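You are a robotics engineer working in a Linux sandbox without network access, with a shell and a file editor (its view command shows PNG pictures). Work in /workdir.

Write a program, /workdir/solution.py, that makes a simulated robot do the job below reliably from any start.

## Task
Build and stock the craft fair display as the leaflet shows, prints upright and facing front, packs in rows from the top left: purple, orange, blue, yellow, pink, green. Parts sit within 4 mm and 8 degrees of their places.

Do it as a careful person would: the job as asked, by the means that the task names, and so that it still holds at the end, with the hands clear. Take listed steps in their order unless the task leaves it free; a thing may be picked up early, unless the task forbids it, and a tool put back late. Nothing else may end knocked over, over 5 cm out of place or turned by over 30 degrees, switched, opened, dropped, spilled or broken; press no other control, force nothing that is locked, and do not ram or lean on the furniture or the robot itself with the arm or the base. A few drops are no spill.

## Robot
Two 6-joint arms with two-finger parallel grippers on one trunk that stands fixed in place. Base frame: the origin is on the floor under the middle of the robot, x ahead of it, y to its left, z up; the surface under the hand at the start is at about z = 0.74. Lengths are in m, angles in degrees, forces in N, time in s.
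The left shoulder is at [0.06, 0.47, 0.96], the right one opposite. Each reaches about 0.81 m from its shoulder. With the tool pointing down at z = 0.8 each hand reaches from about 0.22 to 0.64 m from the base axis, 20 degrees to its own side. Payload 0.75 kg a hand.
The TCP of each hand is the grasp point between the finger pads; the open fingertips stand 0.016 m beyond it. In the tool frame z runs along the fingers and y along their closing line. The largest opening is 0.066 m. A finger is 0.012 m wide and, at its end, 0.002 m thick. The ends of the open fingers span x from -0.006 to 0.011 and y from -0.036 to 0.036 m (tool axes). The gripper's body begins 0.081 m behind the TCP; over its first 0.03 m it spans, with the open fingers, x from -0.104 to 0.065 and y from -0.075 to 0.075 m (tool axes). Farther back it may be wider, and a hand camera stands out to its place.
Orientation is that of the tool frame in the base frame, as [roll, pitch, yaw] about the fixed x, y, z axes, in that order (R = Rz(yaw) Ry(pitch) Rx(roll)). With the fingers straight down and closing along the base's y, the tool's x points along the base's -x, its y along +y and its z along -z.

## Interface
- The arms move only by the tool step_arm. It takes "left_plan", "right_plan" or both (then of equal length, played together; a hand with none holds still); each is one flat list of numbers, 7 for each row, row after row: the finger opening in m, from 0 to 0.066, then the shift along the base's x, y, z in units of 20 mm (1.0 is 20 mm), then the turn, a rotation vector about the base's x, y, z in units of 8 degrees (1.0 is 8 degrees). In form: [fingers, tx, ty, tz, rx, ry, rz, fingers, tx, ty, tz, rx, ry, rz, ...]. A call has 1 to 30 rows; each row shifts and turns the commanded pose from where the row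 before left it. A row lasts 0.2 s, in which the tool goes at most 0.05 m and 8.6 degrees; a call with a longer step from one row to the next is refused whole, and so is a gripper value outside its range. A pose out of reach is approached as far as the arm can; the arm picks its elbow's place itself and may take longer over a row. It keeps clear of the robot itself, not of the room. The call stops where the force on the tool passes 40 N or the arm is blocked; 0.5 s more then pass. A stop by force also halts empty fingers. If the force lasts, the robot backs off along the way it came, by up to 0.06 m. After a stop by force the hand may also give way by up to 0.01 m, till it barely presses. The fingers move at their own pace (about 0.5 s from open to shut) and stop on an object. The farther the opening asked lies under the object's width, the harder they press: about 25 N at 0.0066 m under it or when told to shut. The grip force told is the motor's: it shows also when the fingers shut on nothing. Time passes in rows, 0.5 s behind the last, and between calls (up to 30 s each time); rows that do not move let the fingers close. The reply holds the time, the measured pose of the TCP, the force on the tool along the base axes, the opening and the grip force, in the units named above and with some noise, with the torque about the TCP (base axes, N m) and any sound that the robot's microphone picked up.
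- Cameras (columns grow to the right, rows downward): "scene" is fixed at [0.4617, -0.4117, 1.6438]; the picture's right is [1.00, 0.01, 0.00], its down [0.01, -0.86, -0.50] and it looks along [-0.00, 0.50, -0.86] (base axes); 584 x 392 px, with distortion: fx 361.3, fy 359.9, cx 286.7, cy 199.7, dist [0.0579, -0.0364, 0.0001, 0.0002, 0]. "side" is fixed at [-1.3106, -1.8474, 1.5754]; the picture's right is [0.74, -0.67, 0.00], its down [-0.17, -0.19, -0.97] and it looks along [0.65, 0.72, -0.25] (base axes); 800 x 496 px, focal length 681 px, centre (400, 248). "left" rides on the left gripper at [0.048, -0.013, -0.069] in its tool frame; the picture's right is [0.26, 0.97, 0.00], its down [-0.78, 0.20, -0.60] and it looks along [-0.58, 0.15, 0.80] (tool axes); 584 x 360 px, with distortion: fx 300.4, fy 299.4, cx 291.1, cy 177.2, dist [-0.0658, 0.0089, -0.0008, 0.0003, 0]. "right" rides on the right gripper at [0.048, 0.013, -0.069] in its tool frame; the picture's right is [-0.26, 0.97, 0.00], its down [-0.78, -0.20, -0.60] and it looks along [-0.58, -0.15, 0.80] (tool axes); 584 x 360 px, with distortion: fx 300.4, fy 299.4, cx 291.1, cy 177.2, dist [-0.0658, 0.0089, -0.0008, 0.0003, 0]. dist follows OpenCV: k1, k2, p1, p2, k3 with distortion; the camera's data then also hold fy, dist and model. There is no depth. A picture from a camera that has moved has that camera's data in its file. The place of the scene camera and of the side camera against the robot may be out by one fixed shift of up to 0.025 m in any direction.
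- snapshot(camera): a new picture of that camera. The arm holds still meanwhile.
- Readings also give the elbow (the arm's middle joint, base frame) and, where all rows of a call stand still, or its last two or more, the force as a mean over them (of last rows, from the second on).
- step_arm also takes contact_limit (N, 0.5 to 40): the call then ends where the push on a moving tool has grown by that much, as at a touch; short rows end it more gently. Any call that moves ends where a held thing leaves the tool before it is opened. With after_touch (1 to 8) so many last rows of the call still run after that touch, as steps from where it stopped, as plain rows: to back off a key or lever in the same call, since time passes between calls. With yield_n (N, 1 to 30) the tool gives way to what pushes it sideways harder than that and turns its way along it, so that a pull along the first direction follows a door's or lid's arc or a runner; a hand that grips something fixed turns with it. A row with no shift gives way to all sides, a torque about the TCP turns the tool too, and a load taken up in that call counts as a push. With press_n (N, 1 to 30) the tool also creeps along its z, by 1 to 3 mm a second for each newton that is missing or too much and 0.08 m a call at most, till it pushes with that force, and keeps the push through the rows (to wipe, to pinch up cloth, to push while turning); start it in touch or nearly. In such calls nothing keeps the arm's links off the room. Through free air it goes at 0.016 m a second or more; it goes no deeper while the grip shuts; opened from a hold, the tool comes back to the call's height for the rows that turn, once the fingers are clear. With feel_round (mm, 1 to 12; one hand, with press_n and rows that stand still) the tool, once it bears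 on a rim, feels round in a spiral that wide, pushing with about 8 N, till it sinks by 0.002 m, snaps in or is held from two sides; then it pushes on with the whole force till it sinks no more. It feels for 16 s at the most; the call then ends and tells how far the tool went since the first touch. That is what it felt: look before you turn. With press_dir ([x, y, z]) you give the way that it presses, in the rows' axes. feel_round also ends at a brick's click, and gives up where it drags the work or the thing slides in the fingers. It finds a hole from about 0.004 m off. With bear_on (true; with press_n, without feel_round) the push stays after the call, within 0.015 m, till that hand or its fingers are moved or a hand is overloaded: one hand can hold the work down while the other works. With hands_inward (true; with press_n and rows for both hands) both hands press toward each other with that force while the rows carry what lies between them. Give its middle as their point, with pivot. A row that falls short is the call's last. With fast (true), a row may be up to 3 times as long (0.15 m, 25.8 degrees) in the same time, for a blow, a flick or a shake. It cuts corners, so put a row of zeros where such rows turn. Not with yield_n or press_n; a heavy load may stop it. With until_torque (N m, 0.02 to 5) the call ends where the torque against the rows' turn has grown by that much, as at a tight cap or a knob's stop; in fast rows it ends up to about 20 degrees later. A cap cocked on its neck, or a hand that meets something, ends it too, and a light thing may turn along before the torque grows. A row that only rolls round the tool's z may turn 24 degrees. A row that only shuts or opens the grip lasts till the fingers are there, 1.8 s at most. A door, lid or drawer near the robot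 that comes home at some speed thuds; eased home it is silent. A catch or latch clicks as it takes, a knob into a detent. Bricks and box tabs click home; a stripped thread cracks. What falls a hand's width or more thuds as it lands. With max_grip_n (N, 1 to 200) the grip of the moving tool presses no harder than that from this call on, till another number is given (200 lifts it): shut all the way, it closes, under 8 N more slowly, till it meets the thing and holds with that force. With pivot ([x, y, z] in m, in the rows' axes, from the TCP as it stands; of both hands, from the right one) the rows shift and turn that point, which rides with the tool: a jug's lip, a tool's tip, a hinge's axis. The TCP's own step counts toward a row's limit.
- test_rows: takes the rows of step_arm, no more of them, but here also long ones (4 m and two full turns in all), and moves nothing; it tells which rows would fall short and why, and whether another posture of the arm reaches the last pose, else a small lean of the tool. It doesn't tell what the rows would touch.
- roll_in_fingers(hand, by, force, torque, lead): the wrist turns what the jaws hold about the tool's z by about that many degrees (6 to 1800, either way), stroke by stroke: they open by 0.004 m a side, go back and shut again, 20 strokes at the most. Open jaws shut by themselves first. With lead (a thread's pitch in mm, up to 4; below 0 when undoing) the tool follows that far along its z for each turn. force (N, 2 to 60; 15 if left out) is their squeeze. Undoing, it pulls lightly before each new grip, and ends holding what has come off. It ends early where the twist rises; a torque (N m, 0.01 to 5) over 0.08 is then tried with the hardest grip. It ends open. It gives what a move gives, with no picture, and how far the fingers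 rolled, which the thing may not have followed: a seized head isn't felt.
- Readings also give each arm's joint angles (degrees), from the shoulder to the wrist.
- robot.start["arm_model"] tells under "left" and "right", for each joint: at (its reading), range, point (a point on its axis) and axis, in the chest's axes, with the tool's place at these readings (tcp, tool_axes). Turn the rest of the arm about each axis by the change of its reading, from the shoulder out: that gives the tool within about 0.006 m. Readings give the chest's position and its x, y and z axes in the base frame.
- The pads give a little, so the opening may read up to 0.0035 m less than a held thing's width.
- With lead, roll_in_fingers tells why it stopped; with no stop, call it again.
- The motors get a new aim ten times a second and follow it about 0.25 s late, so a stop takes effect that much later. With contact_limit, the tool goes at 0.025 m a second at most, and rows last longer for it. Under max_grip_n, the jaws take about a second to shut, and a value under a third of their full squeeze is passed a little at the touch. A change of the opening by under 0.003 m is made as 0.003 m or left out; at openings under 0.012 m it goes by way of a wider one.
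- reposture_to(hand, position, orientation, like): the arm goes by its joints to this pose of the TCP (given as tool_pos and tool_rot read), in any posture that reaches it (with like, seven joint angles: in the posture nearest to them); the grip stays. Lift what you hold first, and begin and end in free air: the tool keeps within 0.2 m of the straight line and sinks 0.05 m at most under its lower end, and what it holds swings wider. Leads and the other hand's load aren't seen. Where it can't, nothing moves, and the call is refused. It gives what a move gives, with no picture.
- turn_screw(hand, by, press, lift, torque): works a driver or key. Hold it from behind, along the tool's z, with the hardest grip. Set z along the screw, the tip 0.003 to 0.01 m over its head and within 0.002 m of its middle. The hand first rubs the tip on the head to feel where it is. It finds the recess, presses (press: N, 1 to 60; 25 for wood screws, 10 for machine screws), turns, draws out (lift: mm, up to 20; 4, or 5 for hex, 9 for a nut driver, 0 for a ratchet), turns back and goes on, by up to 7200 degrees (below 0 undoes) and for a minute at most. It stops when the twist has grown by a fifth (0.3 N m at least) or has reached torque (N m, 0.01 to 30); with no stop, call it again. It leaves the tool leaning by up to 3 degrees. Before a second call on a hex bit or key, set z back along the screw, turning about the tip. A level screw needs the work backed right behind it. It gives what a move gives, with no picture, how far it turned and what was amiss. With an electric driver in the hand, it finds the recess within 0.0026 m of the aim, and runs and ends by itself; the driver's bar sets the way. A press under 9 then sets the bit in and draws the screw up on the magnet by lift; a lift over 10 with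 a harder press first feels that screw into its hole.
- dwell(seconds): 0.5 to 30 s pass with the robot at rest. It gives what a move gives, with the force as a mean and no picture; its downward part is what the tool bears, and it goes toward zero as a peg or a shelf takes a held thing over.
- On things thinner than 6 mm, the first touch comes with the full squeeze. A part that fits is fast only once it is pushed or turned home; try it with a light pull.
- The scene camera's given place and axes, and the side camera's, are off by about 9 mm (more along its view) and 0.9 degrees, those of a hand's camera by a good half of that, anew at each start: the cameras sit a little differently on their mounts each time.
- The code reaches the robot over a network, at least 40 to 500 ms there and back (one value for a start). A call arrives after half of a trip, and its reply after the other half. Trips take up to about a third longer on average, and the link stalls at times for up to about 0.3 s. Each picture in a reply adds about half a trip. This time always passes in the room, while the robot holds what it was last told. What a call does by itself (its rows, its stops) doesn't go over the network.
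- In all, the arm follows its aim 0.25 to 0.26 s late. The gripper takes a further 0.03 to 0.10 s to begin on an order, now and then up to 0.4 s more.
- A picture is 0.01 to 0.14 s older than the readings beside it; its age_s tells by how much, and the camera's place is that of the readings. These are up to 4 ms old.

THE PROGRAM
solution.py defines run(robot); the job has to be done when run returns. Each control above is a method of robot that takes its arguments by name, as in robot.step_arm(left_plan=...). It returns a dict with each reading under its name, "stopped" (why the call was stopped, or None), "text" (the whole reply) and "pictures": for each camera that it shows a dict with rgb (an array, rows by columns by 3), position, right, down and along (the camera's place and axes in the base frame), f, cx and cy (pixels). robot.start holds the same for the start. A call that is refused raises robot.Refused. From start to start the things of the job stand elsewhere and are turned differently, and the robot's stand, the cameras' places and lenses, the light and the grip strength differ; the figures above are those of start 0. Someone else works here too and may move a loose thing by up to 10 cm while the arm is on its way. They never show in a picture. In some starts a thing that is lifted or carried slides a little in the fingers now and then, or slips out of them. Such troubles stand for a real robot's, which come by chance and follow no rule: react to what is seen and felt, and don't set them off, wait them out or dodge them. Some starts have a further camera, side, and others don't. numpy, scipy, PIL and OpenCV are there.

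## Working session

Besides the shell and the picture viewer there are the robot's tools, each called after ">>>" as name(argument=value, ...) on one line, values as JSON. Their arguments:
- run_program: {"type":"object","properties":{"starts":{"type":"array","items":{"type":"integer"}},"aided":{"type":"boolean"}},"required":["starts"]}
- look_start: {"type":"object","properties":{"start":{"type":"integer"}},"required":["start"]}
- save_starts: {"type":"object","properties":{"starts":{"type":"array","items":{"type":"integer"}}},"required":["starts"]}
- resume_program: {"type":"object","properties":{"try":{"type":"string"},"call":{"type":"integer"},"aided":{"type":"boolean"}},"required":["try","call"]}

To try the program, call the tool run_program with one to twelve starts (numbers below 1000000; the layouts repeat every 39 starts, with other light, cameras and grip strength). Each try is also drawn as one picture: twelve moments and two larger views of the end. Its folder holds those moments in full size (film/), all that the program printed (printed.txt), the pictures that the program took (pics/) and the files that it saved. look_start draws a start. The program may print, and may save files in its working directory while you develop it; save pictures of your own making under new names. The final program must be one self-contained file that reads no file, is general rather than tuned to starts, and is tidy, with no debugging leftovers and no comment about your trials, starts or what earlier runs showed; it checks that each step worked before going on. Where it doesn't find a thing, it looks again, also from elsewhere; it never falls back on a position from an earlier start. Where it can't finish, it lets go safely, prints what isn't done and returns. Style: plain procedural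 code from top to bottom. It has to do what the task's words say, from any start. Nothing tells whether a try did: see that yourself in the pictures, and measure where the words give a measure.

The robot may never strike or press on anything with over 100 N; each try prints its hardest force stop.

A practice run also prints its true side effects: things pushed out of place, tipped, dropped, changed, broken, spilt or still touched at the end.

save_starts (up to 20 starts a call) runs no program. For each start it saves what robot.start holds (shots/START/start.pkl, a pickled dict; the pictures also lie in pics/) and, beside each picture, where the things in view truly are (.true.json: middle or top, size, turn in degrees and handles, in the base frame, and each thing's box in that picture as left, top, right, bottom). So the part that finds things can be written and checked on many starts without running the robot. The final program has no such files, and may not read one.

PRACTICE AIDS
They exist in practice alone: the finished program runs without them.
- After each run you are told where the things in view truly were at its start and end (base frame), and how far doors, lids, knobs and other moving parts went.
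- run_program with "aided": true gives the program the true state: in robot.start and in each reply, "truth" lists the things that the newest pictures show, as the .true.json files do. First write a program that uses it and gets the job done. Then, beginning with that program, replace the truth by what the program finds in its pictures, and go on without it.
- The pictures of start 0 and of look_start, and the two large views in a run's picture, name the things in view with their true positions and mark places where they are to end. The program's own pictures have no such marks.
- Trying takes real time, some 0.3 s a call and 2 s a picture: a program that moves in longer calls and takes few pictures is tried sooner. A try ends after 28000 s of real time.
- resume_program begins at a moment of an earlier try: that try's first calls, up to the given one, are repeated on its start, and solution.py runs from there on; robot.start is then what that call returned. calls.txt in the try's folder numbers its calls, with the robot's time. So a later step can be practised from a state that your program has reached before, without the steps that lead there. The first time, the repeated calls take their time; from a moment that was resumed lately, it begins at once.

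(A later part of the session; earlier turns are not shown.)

```bash
cd /workdir && for d in runs/0{26,27,28,29,30,31,34,35}_start*; do [ -f $d/printed.txt ] && grep -v "^The display\|^sim " $d/printed.txt | sed "s|^|${d#runs/}: |" | cut -c1-150; done; ls -d runs/0{26,27,28,29,30,31,34,35}_start* | wc -l; sed -n 145,235p src/30_kit.py
```

```text
026_start101: left side: the side 1 is not seen where it was
026_start104: yellow pack: something has been moved
026_start106: bottom shelf: the shelf 2 has slipped out
026_start106: top shelf: the grip on the shelf 2 has missed
027_start57: sign: the sign has slipped out
027_start57: sign: no way to take the part
027_start57: sign: no way to take the part
027_start57: sign: no way to take the part
027_start57: sign: no way to take the part
027_start57: sign: no way to take the part
027_start57: sign: no way to take the part
027_start57: Not done: sign, purple pack, orange pack, blue pack, yellow pack, pink pack, green pack, tester spray, price tag
027_start58: top shelf: the shelf 2 has slipped out
027_start58: blue pack: the pack 6 has slipped out
027_start58: blue pack: no way to take the part
027_start58: blue pack: no way to take the part
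027_start58: blue pack: no way to take the part
027_start58: blue pack: no way to take the part
027_start58: blue pack: no way to take the part
027_start58: blue pack: no way to take the part
027_start58: Not done: blue pack, yellow pack, pink pack, green pack, tester spray, price tag
027_start59: purple pack: the pack 1 has slipped out
027_start59: pink pack: the pack 5 has slipped out
027_start61: bottom shelf: the shelf 1 needs another grip
027_start61: bottom shelf: something has been moved
027_start61: sign: the sign has slipped out
027_start61: sign: no way to take the part
027_start61: sign: no way to take the part
027_start61: sign: no way to take the part
027_start61: sign: no way to take the part
027_start61: sign: no way to take the part
027_start61: sign: no way to take the part
027_start61: Not done: sign, purple pack, orange pack, blue pack, yellow pack, pink pack, green pack, tester spray, price tag
027_start63: middle shelf: the shelf 1 has slipped out
027_start63: middle shelf: stopped: DEV DROP
027_start63: orange pack: the pack 4 has slipped out
027_start63: orange pack: the pack 4 is not seen where it was
027_start63: orange pack: the grip on the pack 4 has missed
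027_start63: orange pack: the grip on the pack 4 has missed
027_start63: orange pack: the pack 4 is not seen in the hand
027_start63: orange pack: the pack 4 is not seen in the hand
027_start63: orange pack: the pack 4 is not seen in the hand
027_start63: withdrawing: the pack 4 does not sit right
027_start63: Not done: orange pack, blue pack, yellow pack, pink pack, green pack, tester spray, price tag
027_start64: top shelf: the shelf 3 has slipped out
027_start64: blue pack: the pack 6 has slipped out
027_start64: blue pack: the pack 6 is not seen in the hand
027_start64: blue pack: the pack 6 is not seen in the hand
027_start64: tester spray: the spray has slipped out
027_start65: top shelf: the shelf 1 has slipped out
027_start65: blue pack: the pack 6 has slipped out
027_start65: blue pack: the part is not found
027_start65: blue pack: the pack 6 is not seen in the hand
027_start65: tester spray: the spray has slipped out
027_start67: purple pack: stopped: DEV DROP
027_start67: pink pack: stopped: DEV DROP
027_start68: sign: the sign has slipped out
027_start68: yellow pack: the pack 3 has slipped out
027_start68: yellow pack: no way to take the part
027_start68: yellow pack: no way to take the part
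027_start68: yellow pack: no way to take the part
027_start68: yellow pack: no way to take the part
027_start68: yellow pack: no way to take the part
027_start68: yellow pack: no way to take the part
027_start68: Not done: yellow pack, pink pack, green pack, tester spray, price tag
027_start69: sign: the sign has slipped out
027_start69: yellow pack: the pack 3 has slipped out
027_start69: price tag: stopped: DEV DROP
027_start70: purple pack: the pack 1 has slipped out
027_start70: pink pack: the pack 5 has slipped out
027_start71: middle shelf: the shelf 2 has slipped out
027_start71: top shelf: no way to take the part
027_start71: top shelf: no way to take the part
027_start71: top shelf: no way to take the part
027_start71: top shelf: no way to take the part
027_start71: top shelf: no way to take the part
027_start71: top shelf: no way to take the part
027_start71: top shelf: no way to take the part
027_start71: Not done: top shelf, sign, purple pack, orange pack, blue pack, yellow pack, pink pack, green pack, tester spray, price tag
028_start63: middle shelf: the shelf 1 has slipped out
028_start63: orange pack: the pack 4 has slipped out
028_start63: orange pack: the part is not found
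028_start63: orange pack: the part is not found
028_start63: orange pack: the part is not found
028_start63: orange pack: the part is not found
028_start63: orange pack: the part is not found
028_start63: orange pack: the part is not found
028_start63: Not done: orange pack, blue pack, yellow pack, pink pack, green pack, tester spray, price tag
028_start64: top shelf: the shelf 2 has slipped out
028_start64: blue pack: the pack 6 has slipped out
028_start64: blue pack: the pack 6 is not seen where it was
028_start64: tester spray: the spray has slipped out
028_start65: top shelf: the shelf 1 has slipped out
028_start65: blue pack: the pack 6 has slipped out
028_start65: blue pack: the pack 6 is not seen where it was
028_start65: blue pack: the grip on the pack 6 has missed
028_start65: blue pack: the grip on the pack 6 has missed
028_start65: blue pack: the part is not found
028_start65: blue pack: no way to take the part
028_start65: blue pack: no way to take the part
028_start65: Not done: blue pack, yellow pack, pink pack, green pack, tester spray, price tag
028_start68: top shelf: the shelf 3 needs another grip
028_start68: sign: the sign has slipped out
028_start68: sign: no way to take the part
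028_start68: sign: no way to take the part
028_start68: sign: no way to take the part
028_start68: sign: no way to take the part
028_start68: sign: no way to take the part
028_start68: sign: no way to take the part
028_start68: Not done: sign, purple pack, orange pack, blue pack, yellow pack, pink pack, green pack, tester spray, price tag
028_start69: sign: the sign has slipped out
028_start69: sign: the sign is held another way round
028_start69: sign: the sign is held another way round
028_start69: yellow pack: the pack 3 has slipped out
028_start69: yellow pack: the pack 3 has slid too far to be handed over
028_start69: price tag: stopped: DEV DROP
028_start70: top shelf: the shelf 3 has slipped out
028_start70: purple pack: the pack 1 has slipped out
028_start70: purple pack: stopped: out of reach
028_start70: purple pack: no way to take the part
028_start70: purple pack: no way to take the part
028_start70: purple pack: no way to take the part
028_start70: purple pack: no way to take the part
028_start70: purple pack: no way to take the part
028_start70: Not done: purple pack, orange pack, blue pack, yellow pack, pink pack, green pack, tester spray, price tag
029_start112: top shelf: the shelf 3 does not go in
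029_start112: top shelf: the shelf 3 does not go in
029_start112: top shelf: the shelf 3 does not go in
029_start113: bottom shelf: the shelf 3 is not seen where it was
029_start117: stopped: out of reach
029_start117: Not done: left side, right side, bottom shelf, middle shelf, top shelf, sign, purple pack, orange pack, blue pack, yellow pack, pink pac
029_start118: middle shelf: the shelf 2 is not seen where it was
029_start121: top shelf: the shelf 3 needs another grip
029_start121: sign: the part is not found
030_start126: top shelf: the shelf 3 needs another grip
030_start126: top shelf: the shelf 3 needs another grip
030_start129: bottom shelf: the shelf 1 has slipped out
030_start129: middle shelf: the shelf 1 needs another grip
030_start129: top shelf: the grip on the shelf 1 has missed
030_start129: top shelf: the shelf 1 needs another grip
030_start129: top shelf: no way to take the part
030_start129: top shelf: no way to take the part
030_start132: bottom shelf: the shelf 1 is not seen where it was
030_start133: bottom shelf: the shelf 1 has slipped out
031_start137: bottom shelf: the shelf 1 is not seen where it was
031_start137: top shelf: no way to take the part
031_start137: top shelf: no way to take the part
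031_start137: top shelf: no way to take the part
031_start137: top shelf: no way to take the part
031_start137: top shelf: no way to take the part
031_start140: left side: the side 1 is not seen where it was
031_start141: middle shelf: the shelf 1 is not seen where it was
031_start143: yellow pack: something has been moved
031_start145: left side: the side 1 is not seen in the hand
034_start150: left side: stopped: stopped in row 4 (left hand): the held thing left the tool; the commanded pose is now the measured one
034_start150: left side: the spray is not seen in the hand
034_start150: left side: the spray is not seen in the hand
034_start152: pink pack: the pack 5 does not sit right
035_start160: top shelf: the shelf 3 has slid too far for the arm to reach its place
035_start166: bottom shelf: the shelf 1 is not seen where it was
035_start166: tester spray: the spray needs another grip
035_start167: left side: stopped: stopped in row 5 (right hand): the force on the tool passed its limit at 40 N (the readings are from after the stop)
035_start168: sign: the sign has slipped out
035_start168: sign: no way to take the part
035_start168: sign: no way to take the part
035_start168: sign: no way to take the part
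035_start168: sign: no way to take the part
035_start168: sign: no way to take the part
035_start168: sign: no way to take the part
035_start168: Not done: sign, purple pack, orange pack, blue pack, yellow pack, pink pack, green pack, tester spray, price tag
90

def make_grips(bulk, pinches, sink=0):
    """pinches: for each way of taking the part, the closing axis, the width, the points and a surcharge.
    With sink, the points lie off its faces, and the fingertips go on by so much, down to what it lies on."""
    frames, widths, costs = [], [], []
    for axis, width, points, surcharge in pinches:
        reference = Z if abs(axis[2]) < 0.5 else X
        ways = turn(axis, np.arange(0, 360, 15.0)) @ reference
        for y in (axis, -axis):
            R = np.stack([np.cross(y, ways), np.broadcast_to(y, ways.shape), ways], -1)
            frames.append((frame(points[:, None], R) @ frame(-PAD)).reshape(-1, 4, 4))
            widths += [width] * len(frames[-1])
            costs += [surcharge] * len(frames[-1])
    frames, widths = np.concatenate(frames), np.array(widths)
    aloof = distance_to(bulk, put(frames, FINGERTIP)) * bool(sink)
    room, costs = np.where(aloof < 4.5, 8.0, 0), np.array(costs) + 4 * (aloof > 3.5)
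    for side, back in itertools.product((-1, 1), (0, 20)):
        close_in(room, make_cloud(palm_skin(side)), drawn_back(frames, back), [(bulk, np.eye(4))])
    for width, back in itertools.product(np.unique(widths), (0, 12, 24)):
        spare = np.where(widths == width, 2.0, -1)
        close_in(spare, hand_shape(1, opening_for(width)).cloud, drawn_back(frames, back), [(bulk, np.eye(4))])
        room[(widths == width) & (spare < 2 - 1.5 * bool(sink))] = 0
    keep = room >= 8
    return Bag(T=frames[keep], width=widths[keep], cost=costs[keep], lean=np.eye(4), sink=sink)


def make_kind(shape, pinches, seat, gates, rests, turns=(0,), lookalikes=np.eye(4)[None], by_rim=(), leans=(), clarity=1):
    """seat: the points that go into its slot; gates: the heights over its place at which it may catch on a rim;
    rests: the ways in which it can lie on the table, in groups, the likelier first; turns: its equal ways round;
    lookalikes: the turns about its middle that leave its outline nearly the same; by_rim: pinches for when it lies flat;
    leans: angles about its length from which the closing fingers roll it straight;
    clarity: how much of its outline shows, beside that of a thing that isn't see-through."""
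    def about_middle(T):
        return frame(shape.centre) @ T @ frame(-shape.centre)

    bulk = getattr(shape, 'bulk', shape)
    grips = make_grips(bulk, pinches)
    shifts = [Bag(**dict(vars(grips), cost=grips.cost + abs(a / 10) ** 3, lean=about_middle(spin(1, a)))) for a in leans]
    if by_rim:
        out = np.outer([-1, 1], shape.half == shape.half.min()) * (shape.half.min() + length(FINGERTIP - PAD) + 2)
        shifts.append(make_grips(bulk, [(axis, width, (points[:, None] + out).reshape(-1, 3), surcharge)
                                        for axis, width, points, surcharge in by_rim], 2 * shape.half.min() + 3))
    return Bag(shape=shape, bulk=bulk, cloud=make_cloud(skin(bulk.solids, 6)), seat=np.array(seat, float), gates=gates,
               depth=gates[0], rests=rests, turns=turns, lookalikes=about_middle(lookalikes), grips=grips,
               makeshifts=shifts, clarity=clarity)


def opening_for(width):
    return int(min(width + 12, WIDE_OPEN))


def part_kinds():
    def band(x, y, low, high):
        return print_edges(x, np.array([(-y, low), (-y, high), (y, high), (y, low)]), 0)

    side = side_shape()
    panel = print_edges(-2, circle(7.7, 0, 16) + np.sign(circle(1, 0, 16)) * [15.4, 5, 0] + 30.15 * Y, 3)
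    discs = [e for y in (-19.1, -6.35, 6.35, 19.1) for e in print_edges(-2, circle(4.8, 0, 12) + [y, 9.5, 0], 0.7)]
    faces = grid(np.arange(-62, 70, 12.0), 0, np.r_[19, 30:160:12.0])
    faces = faces[(distance_to(side, faces[:, None] + turn(Y, np.arange(8) * 45.0) @ X * 6.5) < 1e-3).all(1)]
    square_grips = [(axis, 34, grid(0, 0, (14, 26, 38, 50)) + aside * np.cross(axis, Z) - abs(aside) * Z, abs(aside) / 4)
                    for axis in (X, Y) for aside in (-6, 0, 6)]
    round_grips = [(axis, 21, grid(0, 0, 93), 2) for axis in turn(Z, np.arange(0, 180, 15.0)) @ X]
    slots = [e for y in (-40, 40) for e in slot_edges((-2.8, 2.8), around(y, 31), SHELF_HEIGHT, 1.5)]
    span, unslotted, notches = np.r_[-100, -75:76:12.5, 100], (-100, -75, 0, 75, 100), [(0, -85, 0), (0, 85, 0)]
    flat, upright, quarters = [spin(1, 90), spin(1, -90)], [np.eye(4)], [0, 90, 180, 270]
    card_ways = np.vstack([spin(0, quarters), spin(2, 180) @ spin(0, quarters)])
    return {
        'side': make_kind(side, [(Y, 6, faces, 0)], [(-45, 0, 0), (45, 0, 0)], [11], [[spin(0, 90), spin(0, -90)]],
                          by_rim=[(Z, 47, grid(-10, 0, 23.5), 0), (Z, 57, grid(-28, 0, 28.5), 2), (X, 32, grid(54.8, 0, 79), 3),
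                                  (Z, 22, grid(-65, 0, 22), 5), (X, 28, grid(57, 0, 112), 5), (X, 26, grid(58, 0, 131), 7)]),
        'shelf': make_kind(notched_bar(10, SHELF_HEIGHT, NOTCH_DEPTH, LIGHT, slots),
                           [(X, 20, grid(0, span, (11, 15)), 0), (X, 20, grid(0, span[::2], (4, 19)), 3),
                            (Z, 22, grid((-3, 3), unslotted, 11), 1), (Z, 22, grid((-7, 7), unslotted, 11), 3)],
                           notches, [10, NOTCH_DEPTH], [[spin(1, a) for a in (0, 90, 180)]], (0, 180),
                           lookalikes=spin(1, quarters), leans=(-28, -16, 16, 28)),
        'sign': make_kind(notched_bar(2, 64, 12, DARK, band(-2, -84, 34.2, 52.5)), [(X, 4, grid(0, span, (10, 40, 54)), 0)],
                          notches, [36, 12], [flat], lookalikes=card_ways[::4],
                          by_rim=[(Z, 64, grid(0, (-60, -30, 0, 30, 60), 32), 0)]),
        'pack': make_kind(block((-2, 2), (-29.8, 29.8), (0, 62), MIXED, band(-2, 29, 47.7, 60.8) + panel + discs),
                          [(X, 4, grid(0, (-21, -10, 0, 10, 21), (9, 30, 42, 53)), 0),
                           (Y, 60, grid(0, 0, (22, 30, 38, 46, 54)), 1)], [(0, -30, 0), (0, 30, 0)], [PACK_DEPTH], [flat],
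                          lookalikes=card_ways, by_rim=[(Y, 60, grid(0, 0, (16, 31, 46)), 0), (Z, 62, grid(0, (-15, 0, 15), 31), 2)]),
        'tag': make_kind(block((-1.5, 1.5), (-22.5, 22.5), (0, 60), LIGHT, band(-1.5, 21.7, 53.6, 59)),
                         [(X, 3, grid(0, (-13, 0, 13), (9, 30, 40, 51)), 0),
                          (Y, 45, grid(0, 0, (30, 40, 50)), 3)], [(0, -22, 0), (0, 22, 0)], [12], [flat],
                         lookalikes=card_ways[::2], by_rim=[(Y, 45, grid(0, 0, (16, 30, 44)), 0), (Z, 60, grid(0, 0, 30), 2)]),
        'spray': make_kind(spray_shape(), square_grips + round_grips,
                           corners((-14, 14), (-14, 14), (0,)), [10.5], [upright, [spin(1, -90), spin(0, 90), spin(0, -90)]],
                           lookalikes=spin(2, quarters), clarity=0.8),
    }
```

```bash
cd /workdir && for r in 027_start57 027_start61 028_start68 027_start58 027_start68 028_start70 027_start71 028_start65; do echo $r; grep -A8 "  stock" runs/$r/log.txt | grep " loose \| placed " | tail -4 | cut -c1-120 | sort -u -k2,3; done
```

```text
027_start57
 447.9         sign loose [115.8 170.1   3.5] [99.3 -0.3 -0.2]
 447.9         spray loose [-175.4 -376.7   -0.2] [ 0.4  0.  43.9]
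027_start61
 563.5         sign loose [87.  29.2  2.2] [90.9  0.2 -1. ]
 563.5         spray loose [-182.8 -313.2    0.2] [ 0.1 -0.2 75. ]
028_start68
 477.3         sign loose [-175.9    9.   -11. ] [-89.8   0.1  -0.1]
 477.3         spray loose [-167.9 -204.9   -0.2] [-0.1 -0.1 16.8]
027_start58
 676.6         pack 6 loose [  -4.6 -302.7    2.2] [-90.2   0.1 178.9]
 676.6         spray loose [-159.8  -35.9    0.5] [ -0.2   0.2 -64.5]
027_start68
 956.9         pack 3 loose [-159.1 -113.9   -1.5] [-90.1   1.2  89.8]
 956.9         spray loose [-168.1 -204.9   -0.6] [ 0.  -0.  18.2]
028_start70
 679.5         pack 1 loose [-160.3 -182.    -4.7] [-90.   -0.5  90. ]
 679.5         spray loose [ -88.9 -252.1   -0.3] [  0.2   0.1 178.4]
027_start71
 487.6         shelf 2 loose [ 50.4 294.1   9.9] [ -89.5   -0.  -179.8]
 487.6         spray loose [-151.1   24.     0. ] [ 0.1 -0.2 19.7]
028_start65
 949.9         pack 6 loose [   3.5 -405.5   -2.8] [-89.9  -0.3 180. ]
 949.9         spray loose [-177.7 -336.8   -0.3] [ 0.1 -0.1 97.3]
```

View /workdir/runs/035_start168/film.png

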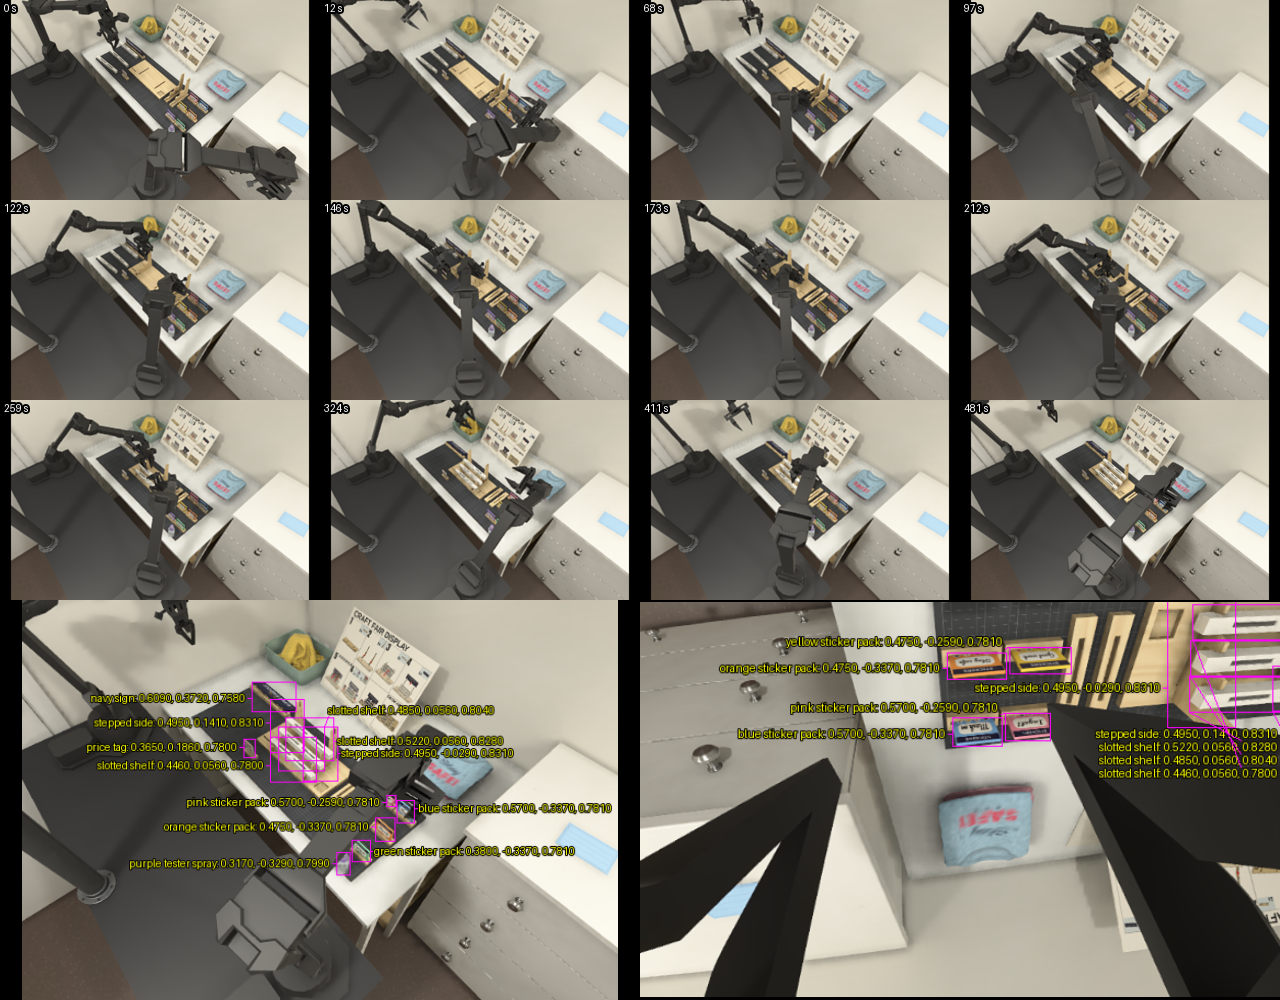

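```bash
cd /workdir && for r in 026_start106 030_start129 030_start133 034_start150; do echo == $r; grep -B7 -A3 -m1 "left the tool\|slipped out" runs/$r/log.txt | cut -c1-190; done; grep -n "" runs/035_start168/calls.txt | sed -n '95,135p' | tr '\n' ';' | cut -c1-1200
```

```text
== 026_start106
 158.1        shelf 1 loose 1.00/91 at [-104.1  261.1    0.2   -0.3    0.3    0.8] moved [ 2.7  0.  -0.5 -0.6 -7.5  0.1]
 158.1        shelf 3 loose 1.00/107 at [-60.  312.6   0.3   0.2   0.3  -0. ] moved [ 0.1  0.5 -0.5 -0.1 -0.2 -0.1]
 160.8     play n73 l 3 at [ -6.2 306.4  52.4] miss [-0.4 -0.6 -0.1] dq [ 0.03  0.03 -0.02  0.18  0.1  -0.26] w 31.6 F [ 1.1 -0.7  2.7]
 162.4     play n74 l 4 at [ -5.3 307.3  25. ] miss [ 0.1  0.1 -0.5] dq [ 0.06  0.06  0.03 -0.25 -0.15  0.53] w 31.6 F [ 1.  -0.4  2.4]
 163.8     play n75 l 2 at [ -5.1 307.6  24.8] miss [ 0.2  0.3 -0.2] dq [ 0.01  0.01  0.05 -0.18 -0.14  0.04] w 19.0 F [1.  0.1 6.2]
 165.3     play n76 l 3 at [ -6.7 307.3  48. ] miss [-1.7 -0.3 -0.8] dq [ 0.04  0.12 -0.01  0.14  0.38 -0.2 ] w 19.0 F [-0.3 -0.2 -5.4]
 165.3 PUT_IN left lean0 sink0 w20 p[ 0  0 14] a[ 0. -0. -1.] c[ 0. -1.  0.] to [-48.   0.  21.] real 488
 171.9   STOPPED stopped in row 24 (left hand): the held thing left the tool; the commanded pose is now the measured one
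 171.9     play n77 l 36 at [ -4.5 296.8 149.2] miss [ 60.4 300.3  60. ] dq [-38.54 -23.16  24.98  -0.81  -3.09 -39.82] w 0.0 F [ 0.2 -0.1 -0.3]
 171.9     play n77 r 20 at [ -93.7 -193.    88.3] miss [-0.3 -1.  -1.6] dq [-0.05  0.    0.72 -1.88 -0.48  1.6 ] w 66.0 F [ 0.3 -1.2  0.7]
 171.9 SETBACK in put_in the shelf 2 has slipped out
== 030_start129
 172.8        shelf 1 loose 1.00/184 at [-162.2  316.7    0.6    0.3    0.4    5. ] moved [ 0.   0.2 -0.2  0.4 -0.7 -0. ] [  0. -44. -44. -44.]
 172.8        shelf 2 loose 1.00/112 at [-60.3 312.3   0.    0.1  -0.3   0.2] moved [-0.7 -0.  -0.1  0.6  1.4  0.1]
 176.0     play n73 l 3 at [-163.1  312.6   51.1] miss [-1.5 -0.1 -0.5] dq [ 0.09 -0.11  0.35  0.1  -0.28 -0.28] w 31.6 F [ 0.  -0.7  3. ]
 178.1     play n74 l 4 at [-161.2  311.6   24.3] miss [ 0.6 -1.2 -0.3] dq [ 0.09  0.06 -0.02  0.26 -0.29 -0.01] w 31.6 F [ 0.  -0.5  2.6]
 179.9     play n75 l 2 at [-161.5  312.    24.1] miss [-0.3  0.4 -0.2] dq [-0.09  0.02  0.03  0.1   0.03 -0.18] w 18.7 F [ 0.2 -0.4  1.4]
 181.8     play n76 l 3 at [-162.2  312.8   47.8] miss [-0.7  0.9 -0.3] dq [-0.04  0.09 -0.05 -0.18  0.3  -0.02] w 18.7 F [-0.3 -0.3 -5.9]
 181.8 PUT_IN left lean0 sink0 w20 p[ 0 -1 15] a[ 0. -0. -1.] c[ 0.  1. -0.] to [-48.   0.  21.] real 449
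 190.1   STOPPED stopped in row 30 (left hand): the held thing left the tool; the commanded pose is now the measured one
 190.1     play n77 l 45 at [-161.8  312.6  103.3] miss [-96.9 317.3  13.8] dq [-28.01 -46.94  76.57  -0.33 -29.12 -22.73] w 0.0 F [ 2.3 -0.5  0.3]
 190.1     play n77 r 29 at [-161.   -94.7  118.4] miss [-0.2 -0.4  0.1] dq [-0.25  0.12 -0.24 -0.55  0.81  0.71] w 65.9 F [-1.1 -0.7  0.6]
 190.1 SETBACK in put_in the shelf 1 has slipped out
== 030_start133
 194.6        shelf 3 loose 0.99/141 at [-155.2  309.2   -0.3   -0.     0.3   13.3] moved [ 0.1  0.2 -0.2  0.  -0.4 -0.1]
 197.2     play n87 l 3 at [-60.4 316.5  50.3] miss [-0.9  0.6 -1. ] dq [-0.14  0.05  0.16  0.23 -0.08 -0.05] w 31.5 F [-5.3  1.   1.8]
 198.8     play n88 l 4 at [-59.2 316.8  24.1] miss [ 0.7  1.  -0.1] dq [-0.14  0.13 -0.21 -0.09  0.21 -0.02] w 31.5 F [ 0.4 -0.4  2.8]
 200.3     play n89 l 2 at [-59.6 316.6  23.8] miss [-0.4 -0.2 -0.3] dq [ 0.04  0.    0.08 -0.   -0.08  0.15] w 19.1 F [1.4 0.4 1.9]
 202.0     play n90 l 4 at [-59.2 316.3  48.4] miss [ 0.4 -0.3  0.6] dq [ 0.09 -0.08 -0.03 -0.18 -0.01  0.11] w 19.1 F [ 0.8  0.2 -5.1]
 202.0 PUT_IN left lean0 sink0 w20 p[ 0  1 15] a[ 0.  0. -1.] c[ 0. -1. -0.] to [-48.   0.  21.] real 484
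 202.0   SHORT left 6.0
 212.6   STOPPED stopped in row 8 (left hand): the held thing left the tool; the commanded pose is now the measured one
 212.6     play n92 l 51 at [-59.8 315.9 145.9] miss [  4.9 311.3  56.3] dq [-33.13 -35.16  49.22   0.23 -13.41 -33.5 ] w 0.0 F [ 1.7 -0.5  0. ]
 212.6     play n92 r 69 at [-128.7 -462.3  348. ] miss [ -97.  -290.6  241.4] dq [-25.14 -61.33  42.02 -10.89   4.99  72.23] w 18.2 F [-1.7  0.1 -0.4]
 212.6 SETBACK in put_in the shelf 1 has slipped out
== 034_start150
  65.1   look#8 n22 0.9s known 0.93/228 l [ 0.5  0.8  0.1 -0.   0.1 -0.1]
  65.1        spray loose 0.73/199 at [119.9 -55.7  -0.2  -0.6   0.5  89.6] moved [-0.3  0.1 -0.2  0.1  0.6 -0.3] [  0. -41. -16. -42.]
  68.4     play n23 l 4 at [121.1 -22.9  64.3] miss [ 1.1 -1.1  0.2] dq [ 0.14  0.08 -0.43 -0.43 -0.27  0.41] w 46.0 F [-8.8  3.4  4. ]
  70.0     play n24 l 4 at [122.  -44.6  51.4] miss [2.  0.7 0.5] dq [-0.15  0.14 -0.26  0.24 -0.05 -0.  ] w 46.0 F [-8.9  3.4  2.8]
  71.0     play n25 l 1 at [118.2 -45.5  51.3] miss [-1.8 -0.2  0.4] dq [ 0.07 -0.27  0.44 -0.03  0.08 -0.03] w 46.0 F [11.1 -4.8 -3.9]
  72.0     play n26 l 1 at [119.6 -45.1  51.3] miss [-0.3  0.3  0.4] dq [-0.05 -0.07  0.21  0.33  0.09 -0.23] w 46.0 F [-8.7  4.   3.6]
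  73.4     play n27 l 2 at [122.5 -45.7  52.1] miss [ 2.9 -0.6  0.8] dq [-0.01  0.32 -0.87 -0.27 -0.17  0.1 ] w 33.3 F [-1.2 -0.6  1.6]
  75.3   STOPPED stopped in row 4 (left hand): the held thing left the tool; the commanded pose is now the measured one
  75.3     play n28 l 3 at [122.4 -44.5  75.1] miss [-0.2  1.2 -1. ] dq [-0.13  0.16 -0.16 -0.19  0.36 -0.06] w 23.0 F [-0.2  0.7 -0.8]
  75.3 SETBACK in pick_up stopped: stopped in row 4 (left hand): the held thing left the tool; the commanded pose is now the measured one
  75.3 SETBACK in do_job stopped: stopped in row 4 (left hand): the held thing left the tool; the commanded pose is now the measured one
95:95 168.6 s step_arm;96:96 170.1 s step_arm;97:97 171.3 s step_arm;98:98 172.6 s step_arm;99:99 172.7 s snapshot;100:100 173.0 s snapshot;101:101 175.2 s step_arm;102:102 177.1 s step_arm;103:103 177.2 s snapshot;104:104 177.4 s snapshot;105:105 185.6 s step_arm;106:106 185.7 s snapshot;107:107 188.1 s step_arm;108:108 189.7 s step_arm;109:109 191.1 s step_arm;110:110 192.6 s step_arm;111:111 200.4 s step_arm;112:112 204.9 s step_arm;113:113 205.0 s snapshot;114:114 205.2 s snapshot;115:115 208.2 s step_arm;116:116 209.6 s step_arm;117:117 210.8 s step_arm;118:118 212.5 s step_arm;119:119 213.7 s step_arm;120:120 213.8 s snapshot;121:121 214.1 s snapshot;122:122 216.9 s step_arm;123:123 218.5 s step_arm;124:124 218.6 s snapshot;125:125 218.8 s snapshot;126:126 230.1 s step_arm;127:127 231.7 s step_arm;128:128 231.9 s snapshot;129:129 234.1 s step_arm;130:130 235.8 s step_arm;131:131 236.8 s step_arm;132:132 238.2 s step_arm;133:133 239.9 s step_arm;134:134 245.3 s step_arm;135:135 245.5 s snapshot;
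```

```bash
cd /workdir && sed -n 1,486p src/60_look.py | sed -n 95,486p
```

```text
def seek(views, part, tools, known, reaches, plain=0.86):
    """Search for the part near where it is thought to be, and farther off for as long as it isn't plainly there.
    With a far reach, it may also have swivelled or slid in the fingers, or have been pushed along its length."""
    free, best, first = [*tools, part.node], None, part.node.T
    searches = [(reach, None) for reach in reaches]
    if max(reaches) > 1 and part.state == 'held':
        searches += [(1, spin(1, a * k) @ first) for a in (20, 40, 60, 80) for k in (-1, 1)]
        searches += [(1, frame(turn(Y, a) @ Z * 22) @ first) for a in (0, -40, 40, -80, 80)]
    if max(reaches) > 1 and part.state == 'loose' and part.sort == 'shelf':
        searches += [(1.5, frame(first[:3, 1] * d * k) @ first) for d in (20, 40, 60, 80, 100) for k in (-1, 1)]
    for reach, guess in searches:
        if guess is not None:
            part.node.T = part.node.T0 = guess
        m = fit(views, free, known | {part.name}, int(40 + 160 * reach), 3, tools, reach)
        if best is None or evidence(m, part) > evidence(best[0], part) + 3 * reach + 12 * (guess is not None):
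            best = m, [(n.T, n.T0) for n in free]
        for n, poses in zip(free, best[1]):
            n.T, n.T0 = poses
        enough = 1 if reach < 1 else 0.8 if part.state == 'loose' else 0.75 if reach < 2 and guess is None else 0.65
        if sees(best[0], part, min(plain, enough) / part.kind.clarity):
            break
    return best[0]


def tell_way(views, part, tools, known):
    """Try the ways round in which the part looks nearly the same, and keep the one that this look
    and the earlier ones bear out best. A print may be out of sight, so it takes more to turn a printed part."""
    last, free, now = part.chain[-1], [*tools, part.node], part.ways.argmax()
    first, tried, worths, seen = [(n.T, n.T0) for n in [last, *free]], [], np.zeros(len(part.ways)), False
    for k, way in enumerate(inv(part.kind.lookalikes[now]) @ part.kind.lookalikes):
        for n, poses in zip([last, *free], first):
            n.T, n.T0 = poses
        last.T, last.T0 = last.T @ way, last.T0 @ way
        m = fit(views, free, known | {part.name}, 0)
        seen |= sees(m, part, 0.55)
        worths[k] = evidence(m, part) + 3 * (k == now and part.sort in PRINTED)
        tried.append([(n.T, n.T0) for n in [last, *free]])
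    if seen:
        part.ways = 0.7 * part.ways + np.maximum(worths - worths.max(), -40)
    for n, poses in zip([last, *free], tried[part.ways.argmax()]):
        n.T, n.T0 = poses


def look(world, arms, parts=(), tries=30, touching=()):
    """Take a picture with each arm, and fit these arms and the parts to it, the first part most thoroughly.
    Gives the measurement, or None if the pictures don't show what is known to be there."""
    views = [hand_view(world, arm) for arm in arms]
    for view, arm in zip(views, arms):
        view.items = table_items(world) + arm_items(world, arm)
    everything = [*parts, *(p for p in on_table(world) if all(p is not q for q in parts))]
    before = [p.node.T for p in everything]
    for p in everything:
        doubt_part(p)
    carriers = [arm for arm in world.arms if any(arm is a for a in arms) or any(arm.part is p for p in parts)]
    for arm in carriers:
        doubt_tool(arm)
        if any(arm is a for a in touching):
            arm.node.cov = arm.node.cov + np.diag(np.square(spread(0.8, 0.3)))
    tools, known = [arm.node for arm in carriers], known_names(world) - {p.name for p in parts}
    fit(views, tools, known, tries, 2)
    for p in parts[1:]:
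        seek(views, p, tools, known, [0.8])
    for p in parts[:1]:
        seek(views, p, tools, known, [0.25, 1, 0.4, 2.5])
        if len(p.ways) > 1:
            tell_way(views, p, tools, known)
    m = fit(views, tools + [p.node for p in everything], known | {p.name for p in everything}, 0)
    share, amount = share_found(m, known)
    sound = m is not None and (share > 0.55 or amount < 40)
    for k, (p, T) in enumerate(zip(everything, before)):
        if k >= len(parts) or not sound or not sees(m, p, 0.55):
            p.node.T = T
    for arm in carriers:
        if not sound:
            arm.node.T = arm.node.T0
        elif all(arm is not a for a in touching):
            learn_errors(arm)
    if sound:
        m.views = [frozen(view, arm_items(world, arm)) for view, arm in zip(views, arms)]
    return m if sound else None


def calibrate_cameras(world):
    """Find how each hand's camera sits, from the outline of its fingers against the bright room."""
    views = {arm.name: [] for arm in world.arms}
    for k, (bend, opening) in enumerate([(45, 66), (45, 36), (25, 66), (60, 50), (30, 30), (70, 66)]):
        for arm in world.arms:
            set_opening(arm, opening)
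            follow(arm, [arm.q, np.r_[PARKED[:4], bend, 25 * (k // 2)]])
        play(world)
        sure = k > 0
        for arm in world.arms:
            view = hand_view(world, arm)
            view.chain, view.items = [arm.mount], finger_items([], arm.width)
            views[arm.name].append(view)
            if k > 0:
                arm.mount.T = arm.mount.T0
                m = fit(views[arm.name], [arm.mount], tries=200, rounds=4)
                sure &= m is not None and m.found.mean() > 0.5 and np.sqrt(np.diag(m.cov)[:3]).max() < 0.7
        if sure:
            return


# ---------------------------------------------------------------- finding the board and the loose parts

MAT_HEIGHT = 748
CELL, FIELD, STRAY = 3.0, ((-260, 280), (-570, 570)), 200


def cells(x, y, step):
    return np.stack(np.meshgrid(np.arange(*x, step), np.arange(*y, step), 0.0, indexing='ij'), -1)[:, :, 0]


def survey_view(view):
    """Note for each second pixel which known item it shows and how far off that is,
    and for each pixel whether known things account for an edge there."""
    h, w = view.rgb.shape[:2]
    pixels = np.stack(np.meshgrid(np.arange(0, w, 2), np.arange(0, h, 2)), -1)
    depth, which = cast(view, pixel_rays(view, pixels))
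    view.depth = cv2.erode(np.minimum(depth, 1e4).astype(np.float32).reshape(pixels.shape[:2]), np.ones((3, 3)))
    view.shows = np.array([it.name for it in view.items] + [''])[which].reshape(pixels.shape[:2])
    view.tones = np.array([it.shape.tone for it in view.items] + [MIXED])[which].reshape(pixels.shape[:2])
    view.white = np.median(view.rgb[::2, ::2][view.shows == 'table'], 0) if (view.shows == 'table').sum() > 200 else np.full(3, 180.0)
    plain = [it.name for it in view.items if it.name.split()[0] in ('table', 'mat', 'base', 'side', 'shelf')]
    busy = np.kron(~np.isin(view.shows, plain + ['']), np.ones((2, 2), np.uint8))
    edged = [k for k, it in enumerate(view.items) if len(it.shape.p)]
    if edged:
        busy[tuple(np.round(edge_samples(view, edged, 1.5).pixel).astype(int).T[::-1])] = 1
    view.accounted = cv2.dilate(busy, np.ones((4, 4)))
    return view


def accounted(view, pixels):
    return cv2.remap(view.accounted, pixels.astype(np.float32), None, cv2.INTER_NEAREST) > 0


def laid_out(view, points):
    """The colours at a grid of points, which of them are in plain view, and their pixels."""
    local = put(inv(chain_frame(view.chain)), points)
    pixels = project(view, local).astype(np.float32)
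    depth = cv2.remap(view.depth, pixels / 2, None, cv2.INTER_NEAREST)
    return colours_at(view, pixels), in_picture(view, pixels) & (local[..., 2] > 20) & (local[..., 2] < depth + 6), pixels


def peaks(score, count, apart):
    """The rows and columns of the highest peaks of a map."""
    tops = np.argwhere(score >= cv2.dilate(score, np.ones((apart, apart))))
    return tops[np.argsort(-score[tuple(tops.T)])[:count]]


def scene_view(world, picture):
    """A picture of the scene camera, in the robot's frame."""
    for arm in world.arms:
        place_arm(arm, arm.shoulder)
    return frozen(make_view(picture, [node(read_camera(picture))]), arm_items(world))


def find_board(world, views):
    """Find the mat and the base in the scene camera's pictures, and tell the arms where they stand."""
    step, stated, total, count = 5, chain_frame(views[0].chain), 0, 1e-6
    area, patch = cells((50, 900), (-650, 850), step) + MAT_HEIGHT * Z, cells((-250, 250), (-500, 500), step)
    for view in views:
        view.items = view.arms
        survey_view(view)
        colours, plain, _ = laid_out(view, area)
        bright = colours.mean(2) / np.percentile(colours.mean(2)[plain], 75)
        total, count = total + (np.clip(bright, 0.3, 0.8) - 0.55) * plain, count + plain
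    yaws, matches = np.arange(-12, 13, 3), []
    for yaw in yaws:
        local = patch @ turn(Z, yaw)
        off_mat, off_base = box_distance(world.fixtures['mat'], local - Z), box_distance(world.fixtures['base'], local + Z)
        pattern = np.where(off_mat > 0, 1.0 * (off_mat < 30), -0.5) + 1.5 * (off_base == 0)
        matches.append(cv2.matchTemplate((total / count).astype(np.float32), pattern.astype(np.float32), cv2.TM_CCORR))
    best = 0.5, None
    for i, j in peaks(np.max(matches, 0), 4, 9):
        yaw = yaws[np.array(matches)[:, i, j].argmax()]
        board = node(frame(area[i, j] - patch[0, 0], turn(Z, yaw)), [20, 20, 20, 0.8, 0.8, 2])
        for view in views:
            view.items = view.arms + table_items(world, [board])
        share = share_found(fit(views, [board], known_names(world), 300, 4), ['mat', 'base'])[0]
        if share > best[0]:
            best = share, board.T
        if share > 0.75:
            break
    if best[1] is None:
        return False
    R = turn(Z, to_six(best[1])[5])
    board = frame((stated[:3, 3] - R @ put(inv(best[1]), stated[:3, 3])) * [1, 1, 0] + MAT_HEIGHT * Z, R)
    for arm in world.arms:
        place_arm(arm, inv(board) @ arm.shoulder)
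    return True


def furnish(world, views):
    for view in views:
        view.items = table_items(world) + view.arms


def survey(world, views):
    furnish(world, views)
    for view in views:
        survey_view(view)


def ground_under(world, points):
    """The height of the table, the mat or the base under the points."""
    over = [box_distance(world.fixtures[name], points * [1, 1, 0] + z * Z) == 0 for name, z in (('base', 1), ('mat', -1))]
    return np.select(over, [14, 0], -8)


def hue_and_strength(view, colours):
    """Hue in degrees and strength of colours, as they would be in white light."""
    hsv = cv2.cvtColor((colours / view.white * view.white.mean()).reshape(-1, 1, 3).astype(np.float32), cv2.COLOR_RGB2HSV)
    hsv = hsv.reshape(colours.shape)
    return hsv[..., 0], hsv[..., 1] * np.clip((hsv[..., 2] - 50) / 40, 0, 1)


def likeness(view, colours, hue):
    found, strength = hue_and_strength(view, colours)
    return np.exp(-(((found - hue + 180) % 360 - 180) / 22) ** 2) * np.clip(strength / 0.3, 0, 1) ** 2


def colour_votes(views, part):
    """How much of each of the packs' colours the part shows."""
    votes = np.full(len(PACK_HUES), 0.1)
    for view in views:
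        colours = view.rgb[::2, ::2][view.shows == part.name]
        if len(colours):
            votes += [likeness(view, colours, hue).sum() for hue in PACK_HUES.values()]
    return votes / votes.sum()


def outline_guesses(world, views, kind, rest, count):
    """Poses, on the mat and off it, at which the pictures show an outline like that of the part's top,
    when it lies turned by rest."""
    low = put(rest, np.vstack(kind.shape.solids))[:, 2].min()
    rest = raised(rest, -low)
    rest[:2, 3] -= put(rest, kind.shape.centre)[:2]
    points, along = put(rest, kind.shape.p), kind.shape.along @ rest[:3, :3].T
    top = (points[:, 2] > points[:, 2].max() - 0.5) & (np.abs(along[:, 2]) < 0.1)
    area = cells(*FIELD, CELL)
    area[..., 2] = ground_under(world, area)
    total, weight = 0, 1.0
    for view in views:
        colours, plain, pixels = laid_out(view, area + points[:, 2].max() * Z)
        gx, gy = (cv2.Sobel(np.log(colours + 40), cv2.CV_32F, *d) / 4 for d in ((0, 1), (1, 0)))
        slope = ((gx + 1j * gy) ** 2).mean(2)
        plain = cv2.erode((plain & ~accounted(view, pixels)).astype(np.uint8), np.ones((3, 3)))
        total, weight = total + plain * slope / (np.abs(slope) + 0.1 ** 2), weight + plain
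    field = cv2.GaussianBlur(np.dstack([(total / weight).real, (total / weight).imag]).astype(np.float32), (0, 0), 0.8)
    half, yaws, matches = int(kind.shape.radius / CELL) + 2, np.arange(0, 360, 2.0), []
    field = cv2.copyMakeBorder(field, *[half] * 4, cv2.BORDER_CONSTANT)
    for R in turn(Z, yaws):
        across = -((along[top] @ R.T) @ [1, 1j, 0]) ** 2
        pattern = np.zeros((2 * half + 1, 2 * half + 1, 2), np.float32)
        np.add.at(pattern, tuple(np.round((points[top] @ R.T)[:, :2] / CELL + half).astype(int).T), np.c_[across.real, across.imag])
        matches.append(cv2.matchTemplate(field, pattern, cv2.TM_CCORR))
    best, way, on_mat = np.max(matches, 0), np.argmax(matches, 0), area[..., 2] >= 0
    return [frame(area[i, j], turn(Z, yaws[way[i, j]])) @ rest
            for i, j in [*peaks(best * on_mat, 2 * count, 7), *peaks(best * ~on_mat, count, 7)]]


def spray_guesses(world, views, kind, rest, count):
    """Poses at which the pictures show purple where the spray's collar and cap would be."""
    rest = raised(rest, -put(rest, corners((-17, 17), (-17, 17), (0, 58)))[:, 2].min())
    rest[:2, 3] -= put(rest, 84 * Z)[:2]
    area = cells(*FIELD, CELL)
    area[..., 2] = ground_under(world, area)
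    total, weight = 0, 2.0
    for view, height in itertools.product(views, (70, 76, 92)):
        colours, plain, pixels = laid_out(view, area + put(rest, height * Z))
        bare = cv2.remap(np.isin(view.shows, [*world.fixtures, '']).astype(np.uint8), pixels / 2, None, cv2.INTER_NEAREST)
        total, weight = total + likeness(view, colours, PACK_HUES['purple']) * plain * bare, weight + plain * bare
    score = cv2.GaussianBlur((total / weight).astype(np.float32), (0, 0), 2.5)
    return [frame(area[i, j], R) @ rest for i, j in peaks(score, count, 9) if score[i, j] > 0.08
            for R in turn(Z, np.arange(0, 360, 22.5))]


def tone_match(view, tone):
    """For each second pixel, how far its colour is of that tone."""
    colours = view.rgb[::2, ::2]
    hue, strength = hue_and_strength(view, colours)
    wooden = np.clip(strength / 0.1 - 1, 0, 1) * np.clip(3 - np.abs(hue - 37) / 6, 0, 1)
    bright = np.clip((colours.mean(2) / view.white.mean() - 0.35) / 0.15, 0, 1)
    return wooden if tone == WOODEN else (1 - wooden) * (1 - bright if tone == DARK else bright)


def signs_of(views, tone, points):
    """How far the views agree that something unknown of that tone fills each point, and that an edge runs through it."""
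    body, rim, count = 0, 0, 1.0
    for view in views:
        match, news = tone_match(view, tone), (view.tones != (tone or LIGHT)) & (view.tones != MIXED)
        slope = sum(cv2.Sobel(np.log(view.rgb + 40), cv2.CV_32F, *d) ** 2 for d in ((0, 1), (1, 0))).mean(2)
        edges = cv2.GaussianBlur(slope / (slope + 0.4 ** 2) * (view.accounted == 0), (0, 0), 2)[::2, ::2]
        maps = np.dstack([match * np.where(news, 1, 0.05) - 2 * (1 - match), edges]).astype(np.float32)
        _, plain, pixels = laid_out(view, points)
        values = cv2.remap(maps, pixels / 2, None, cv2.INTER_LINEAR) * plain[..., None]
        body, rim, count = body + values[..., 0], rim + values[..., 1], count + plain
    return np.where(count > 1, body / count, -0.5), rim / count


def leaning_guesses(world, views, part, count):
    """Poses of any tilt, near where the part was last, in which it fills what the views show of its tone,
    with its edges on theirs."""
    rng, step, shape = np.random.default_rng(world.effort), 4, part.kind.shape
    last = put(pose_of(part), shape.centre)
    space = cells(around(last[0], STRAY + shape.radius), around(last[1], STRAY + shape.radius), step)
    space = space[:, :, None] + np.arange(-10, 190, step)[:, None] * Z
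    body, rim = (v.reshape(space.shape[:3]) for v in signs_of(views, shape.tone, space.reshape(len(space), -1, 3)))
    inside = rng.permutation(part.kind.cloud.bundles.reshape(-1, 3))[:120] - shape.centre
    outline = rng.permutation(shape.p[np.isin(shape.rule, (0, 3))])[:120] - shape.centre

    def worth(poses):
        total = -(length((poses[:, :3, 3] - last)[:, :2]) / (3 * STRAY)) ** 2
        for values, points in ((body, inside), (2 * rim, outline)):
            index = np.moveaxis(put(poses, points) - space[0, 0, 0], -1, 0) / step
            total = total + map_coordinates(values, index, order=int(len(poses) < 500), cval=-0.5).mean(1)
        return total

    likely = np.argsort(-gaussian_filter(np.maximum(body, 0) + 2 * rim, 2).ravel())[:30000:6]
    poses = frame(space.reshape(-1, 3)[likely], Rotation.random(len(likely), rng).as_matrix())
    for stride in np.geomspace(25, 2, 8):
        best = worth(poses)
        for _ in range(25):
            tried = poses @ from_six(rng.normal(size=(len(poses), 6)) * stride * rng.random((len(poses), 6)) ** 2)
            found = worth(tried)
            poses[found > best], best = tried[found > best], np.maximum(found, best)
        poses = poses[np.argsort(-best)[:int(0.65 * len(poses))]]
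    chosen = []
    for pose in poses:
        if len(chosen) < count and all(length(put(pose, outline) - put(T, outline)).max() > 16 for T in chosen):
            chosen.append(pose)
    return [pose @ frame(-shape.centre) for pose in chosen]


def wedged_guesses(part):
    """Poses in which the part has fallen back into its holder, with one end up on the rim."""
    span = part.kind.seat[-1] - part.kind.seat[0]
    tilt = np.degrees(np.cross(Z, span) * HOLDER_DEPTH / (span @ span))
    return [part.home.goal @ from_six(np.r_[HOLDER_DEPTH / 2 * Z, k * tilt]) for k in (-1, 1) if part.home]


def try_pose(world, views, part, pose, state='loose'):
    """Fit the part to the views from a guess. Gives the evidence for it, whether that suffices, and the pose."""
    last, half = pose_of(part), part.kind.shape.half
    set_down(part, pose, state)
    doubt(part.node, np.r_[4, 4, 4, np.clip(230 / np.sqrt(half @ half - half ** 2), 2, 12)] if state == 'loose' else DOUBT[state])
    furnish(world, views)
    m, pose = fit(views, [part.node], {part.name}, 40), part.node.T
    set_down(part, last, 'missing')
    for v in np.unique(m.view) if m and state == 'loose' and part.sort != 'spray' else ():
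        m.name[np.flatnonzero(m.view == v)[accounted(views[v], m.pixel[None, m.view == v])[0]]] = ''
    return evidence(m, part), sees(m, part, 0.65) and evidence(m, part) > 12, pose, state


def stands_free(world, part, pose, state):
    """Whether the part could be at this pose without going through anything else, but for a corner in a slot."""
    others = [p for p in on_table(world) if p is not part]
    points, middle = put(raised(pose, 2), part.kind.cloud.bundles), put(pose, part.kind.shape.centre)
    solids = fixed(world)[:len(world.fixtures)] + bulks(others) if state == 'loose' else []
    return (all((distance_to(shape, put(inv(T), points)) < -2.5).mean() <= 0.1 * part.seen for shape, T in solids)
            and all(distance_to(shape, middle) > 0 for shape in world.room)
            and all(length(put(pose_of(p), p.kind.shape.centre) - middle) > 12 for p in others if p.kind is part.kind))


def take_best(world, views, part, guesses):
    """Set the missing part down at the guess that the views bear out best, if they bear any out."""
    found = [try_pose(world, views, part, pose, state) for pose, state in guesses
             if stands_free(world, part, raised(pose, 13 * (state == 'loose')), state)]
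    for _, enough, pose, state in sorted(found, key=lambda f: -f[0]):
        if enough and stands_free(world, part, pose, state):
            set_down(part, pose, state)
            if state == 'loose' or len(part.ways) > 1:
                part.ways = -6.0 * (np.arange(len(part.kind.lookalikes)) > 0)
            return survey(world, views)


def find_in_slots(world, views, jobs, part):
    """Search the views for a missing part where it belongs."""
    places = [part.home] * bool(part.home) + [job for job in jobs if job.sort == part.sort and not job.part]
    take_best(world, views, part, [(place.goal, place.state) for place in places])


def find_anywhere(world, views, part):
    """Search the views for a missing part on the whole table; one that was seen before may also lean on something."""
    search, count = (spray_guesses, 2) if part.sort == 'spray' else (outline_guesses, 3)
    for rests in [sum(part.kind.rests, [])] if part.seen else part.kind.rests:
        if part.state == 'missing':
            poses = [pose for rest in rests for pose in search(world, views, part.kind, rest, count)]
            poses += leaning_guesses(world, views, part, 16) + wedged_guesses(part) if part.seen else []
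            take_best(world, views, part, [(pose, 'loose') for pose in poses])
```

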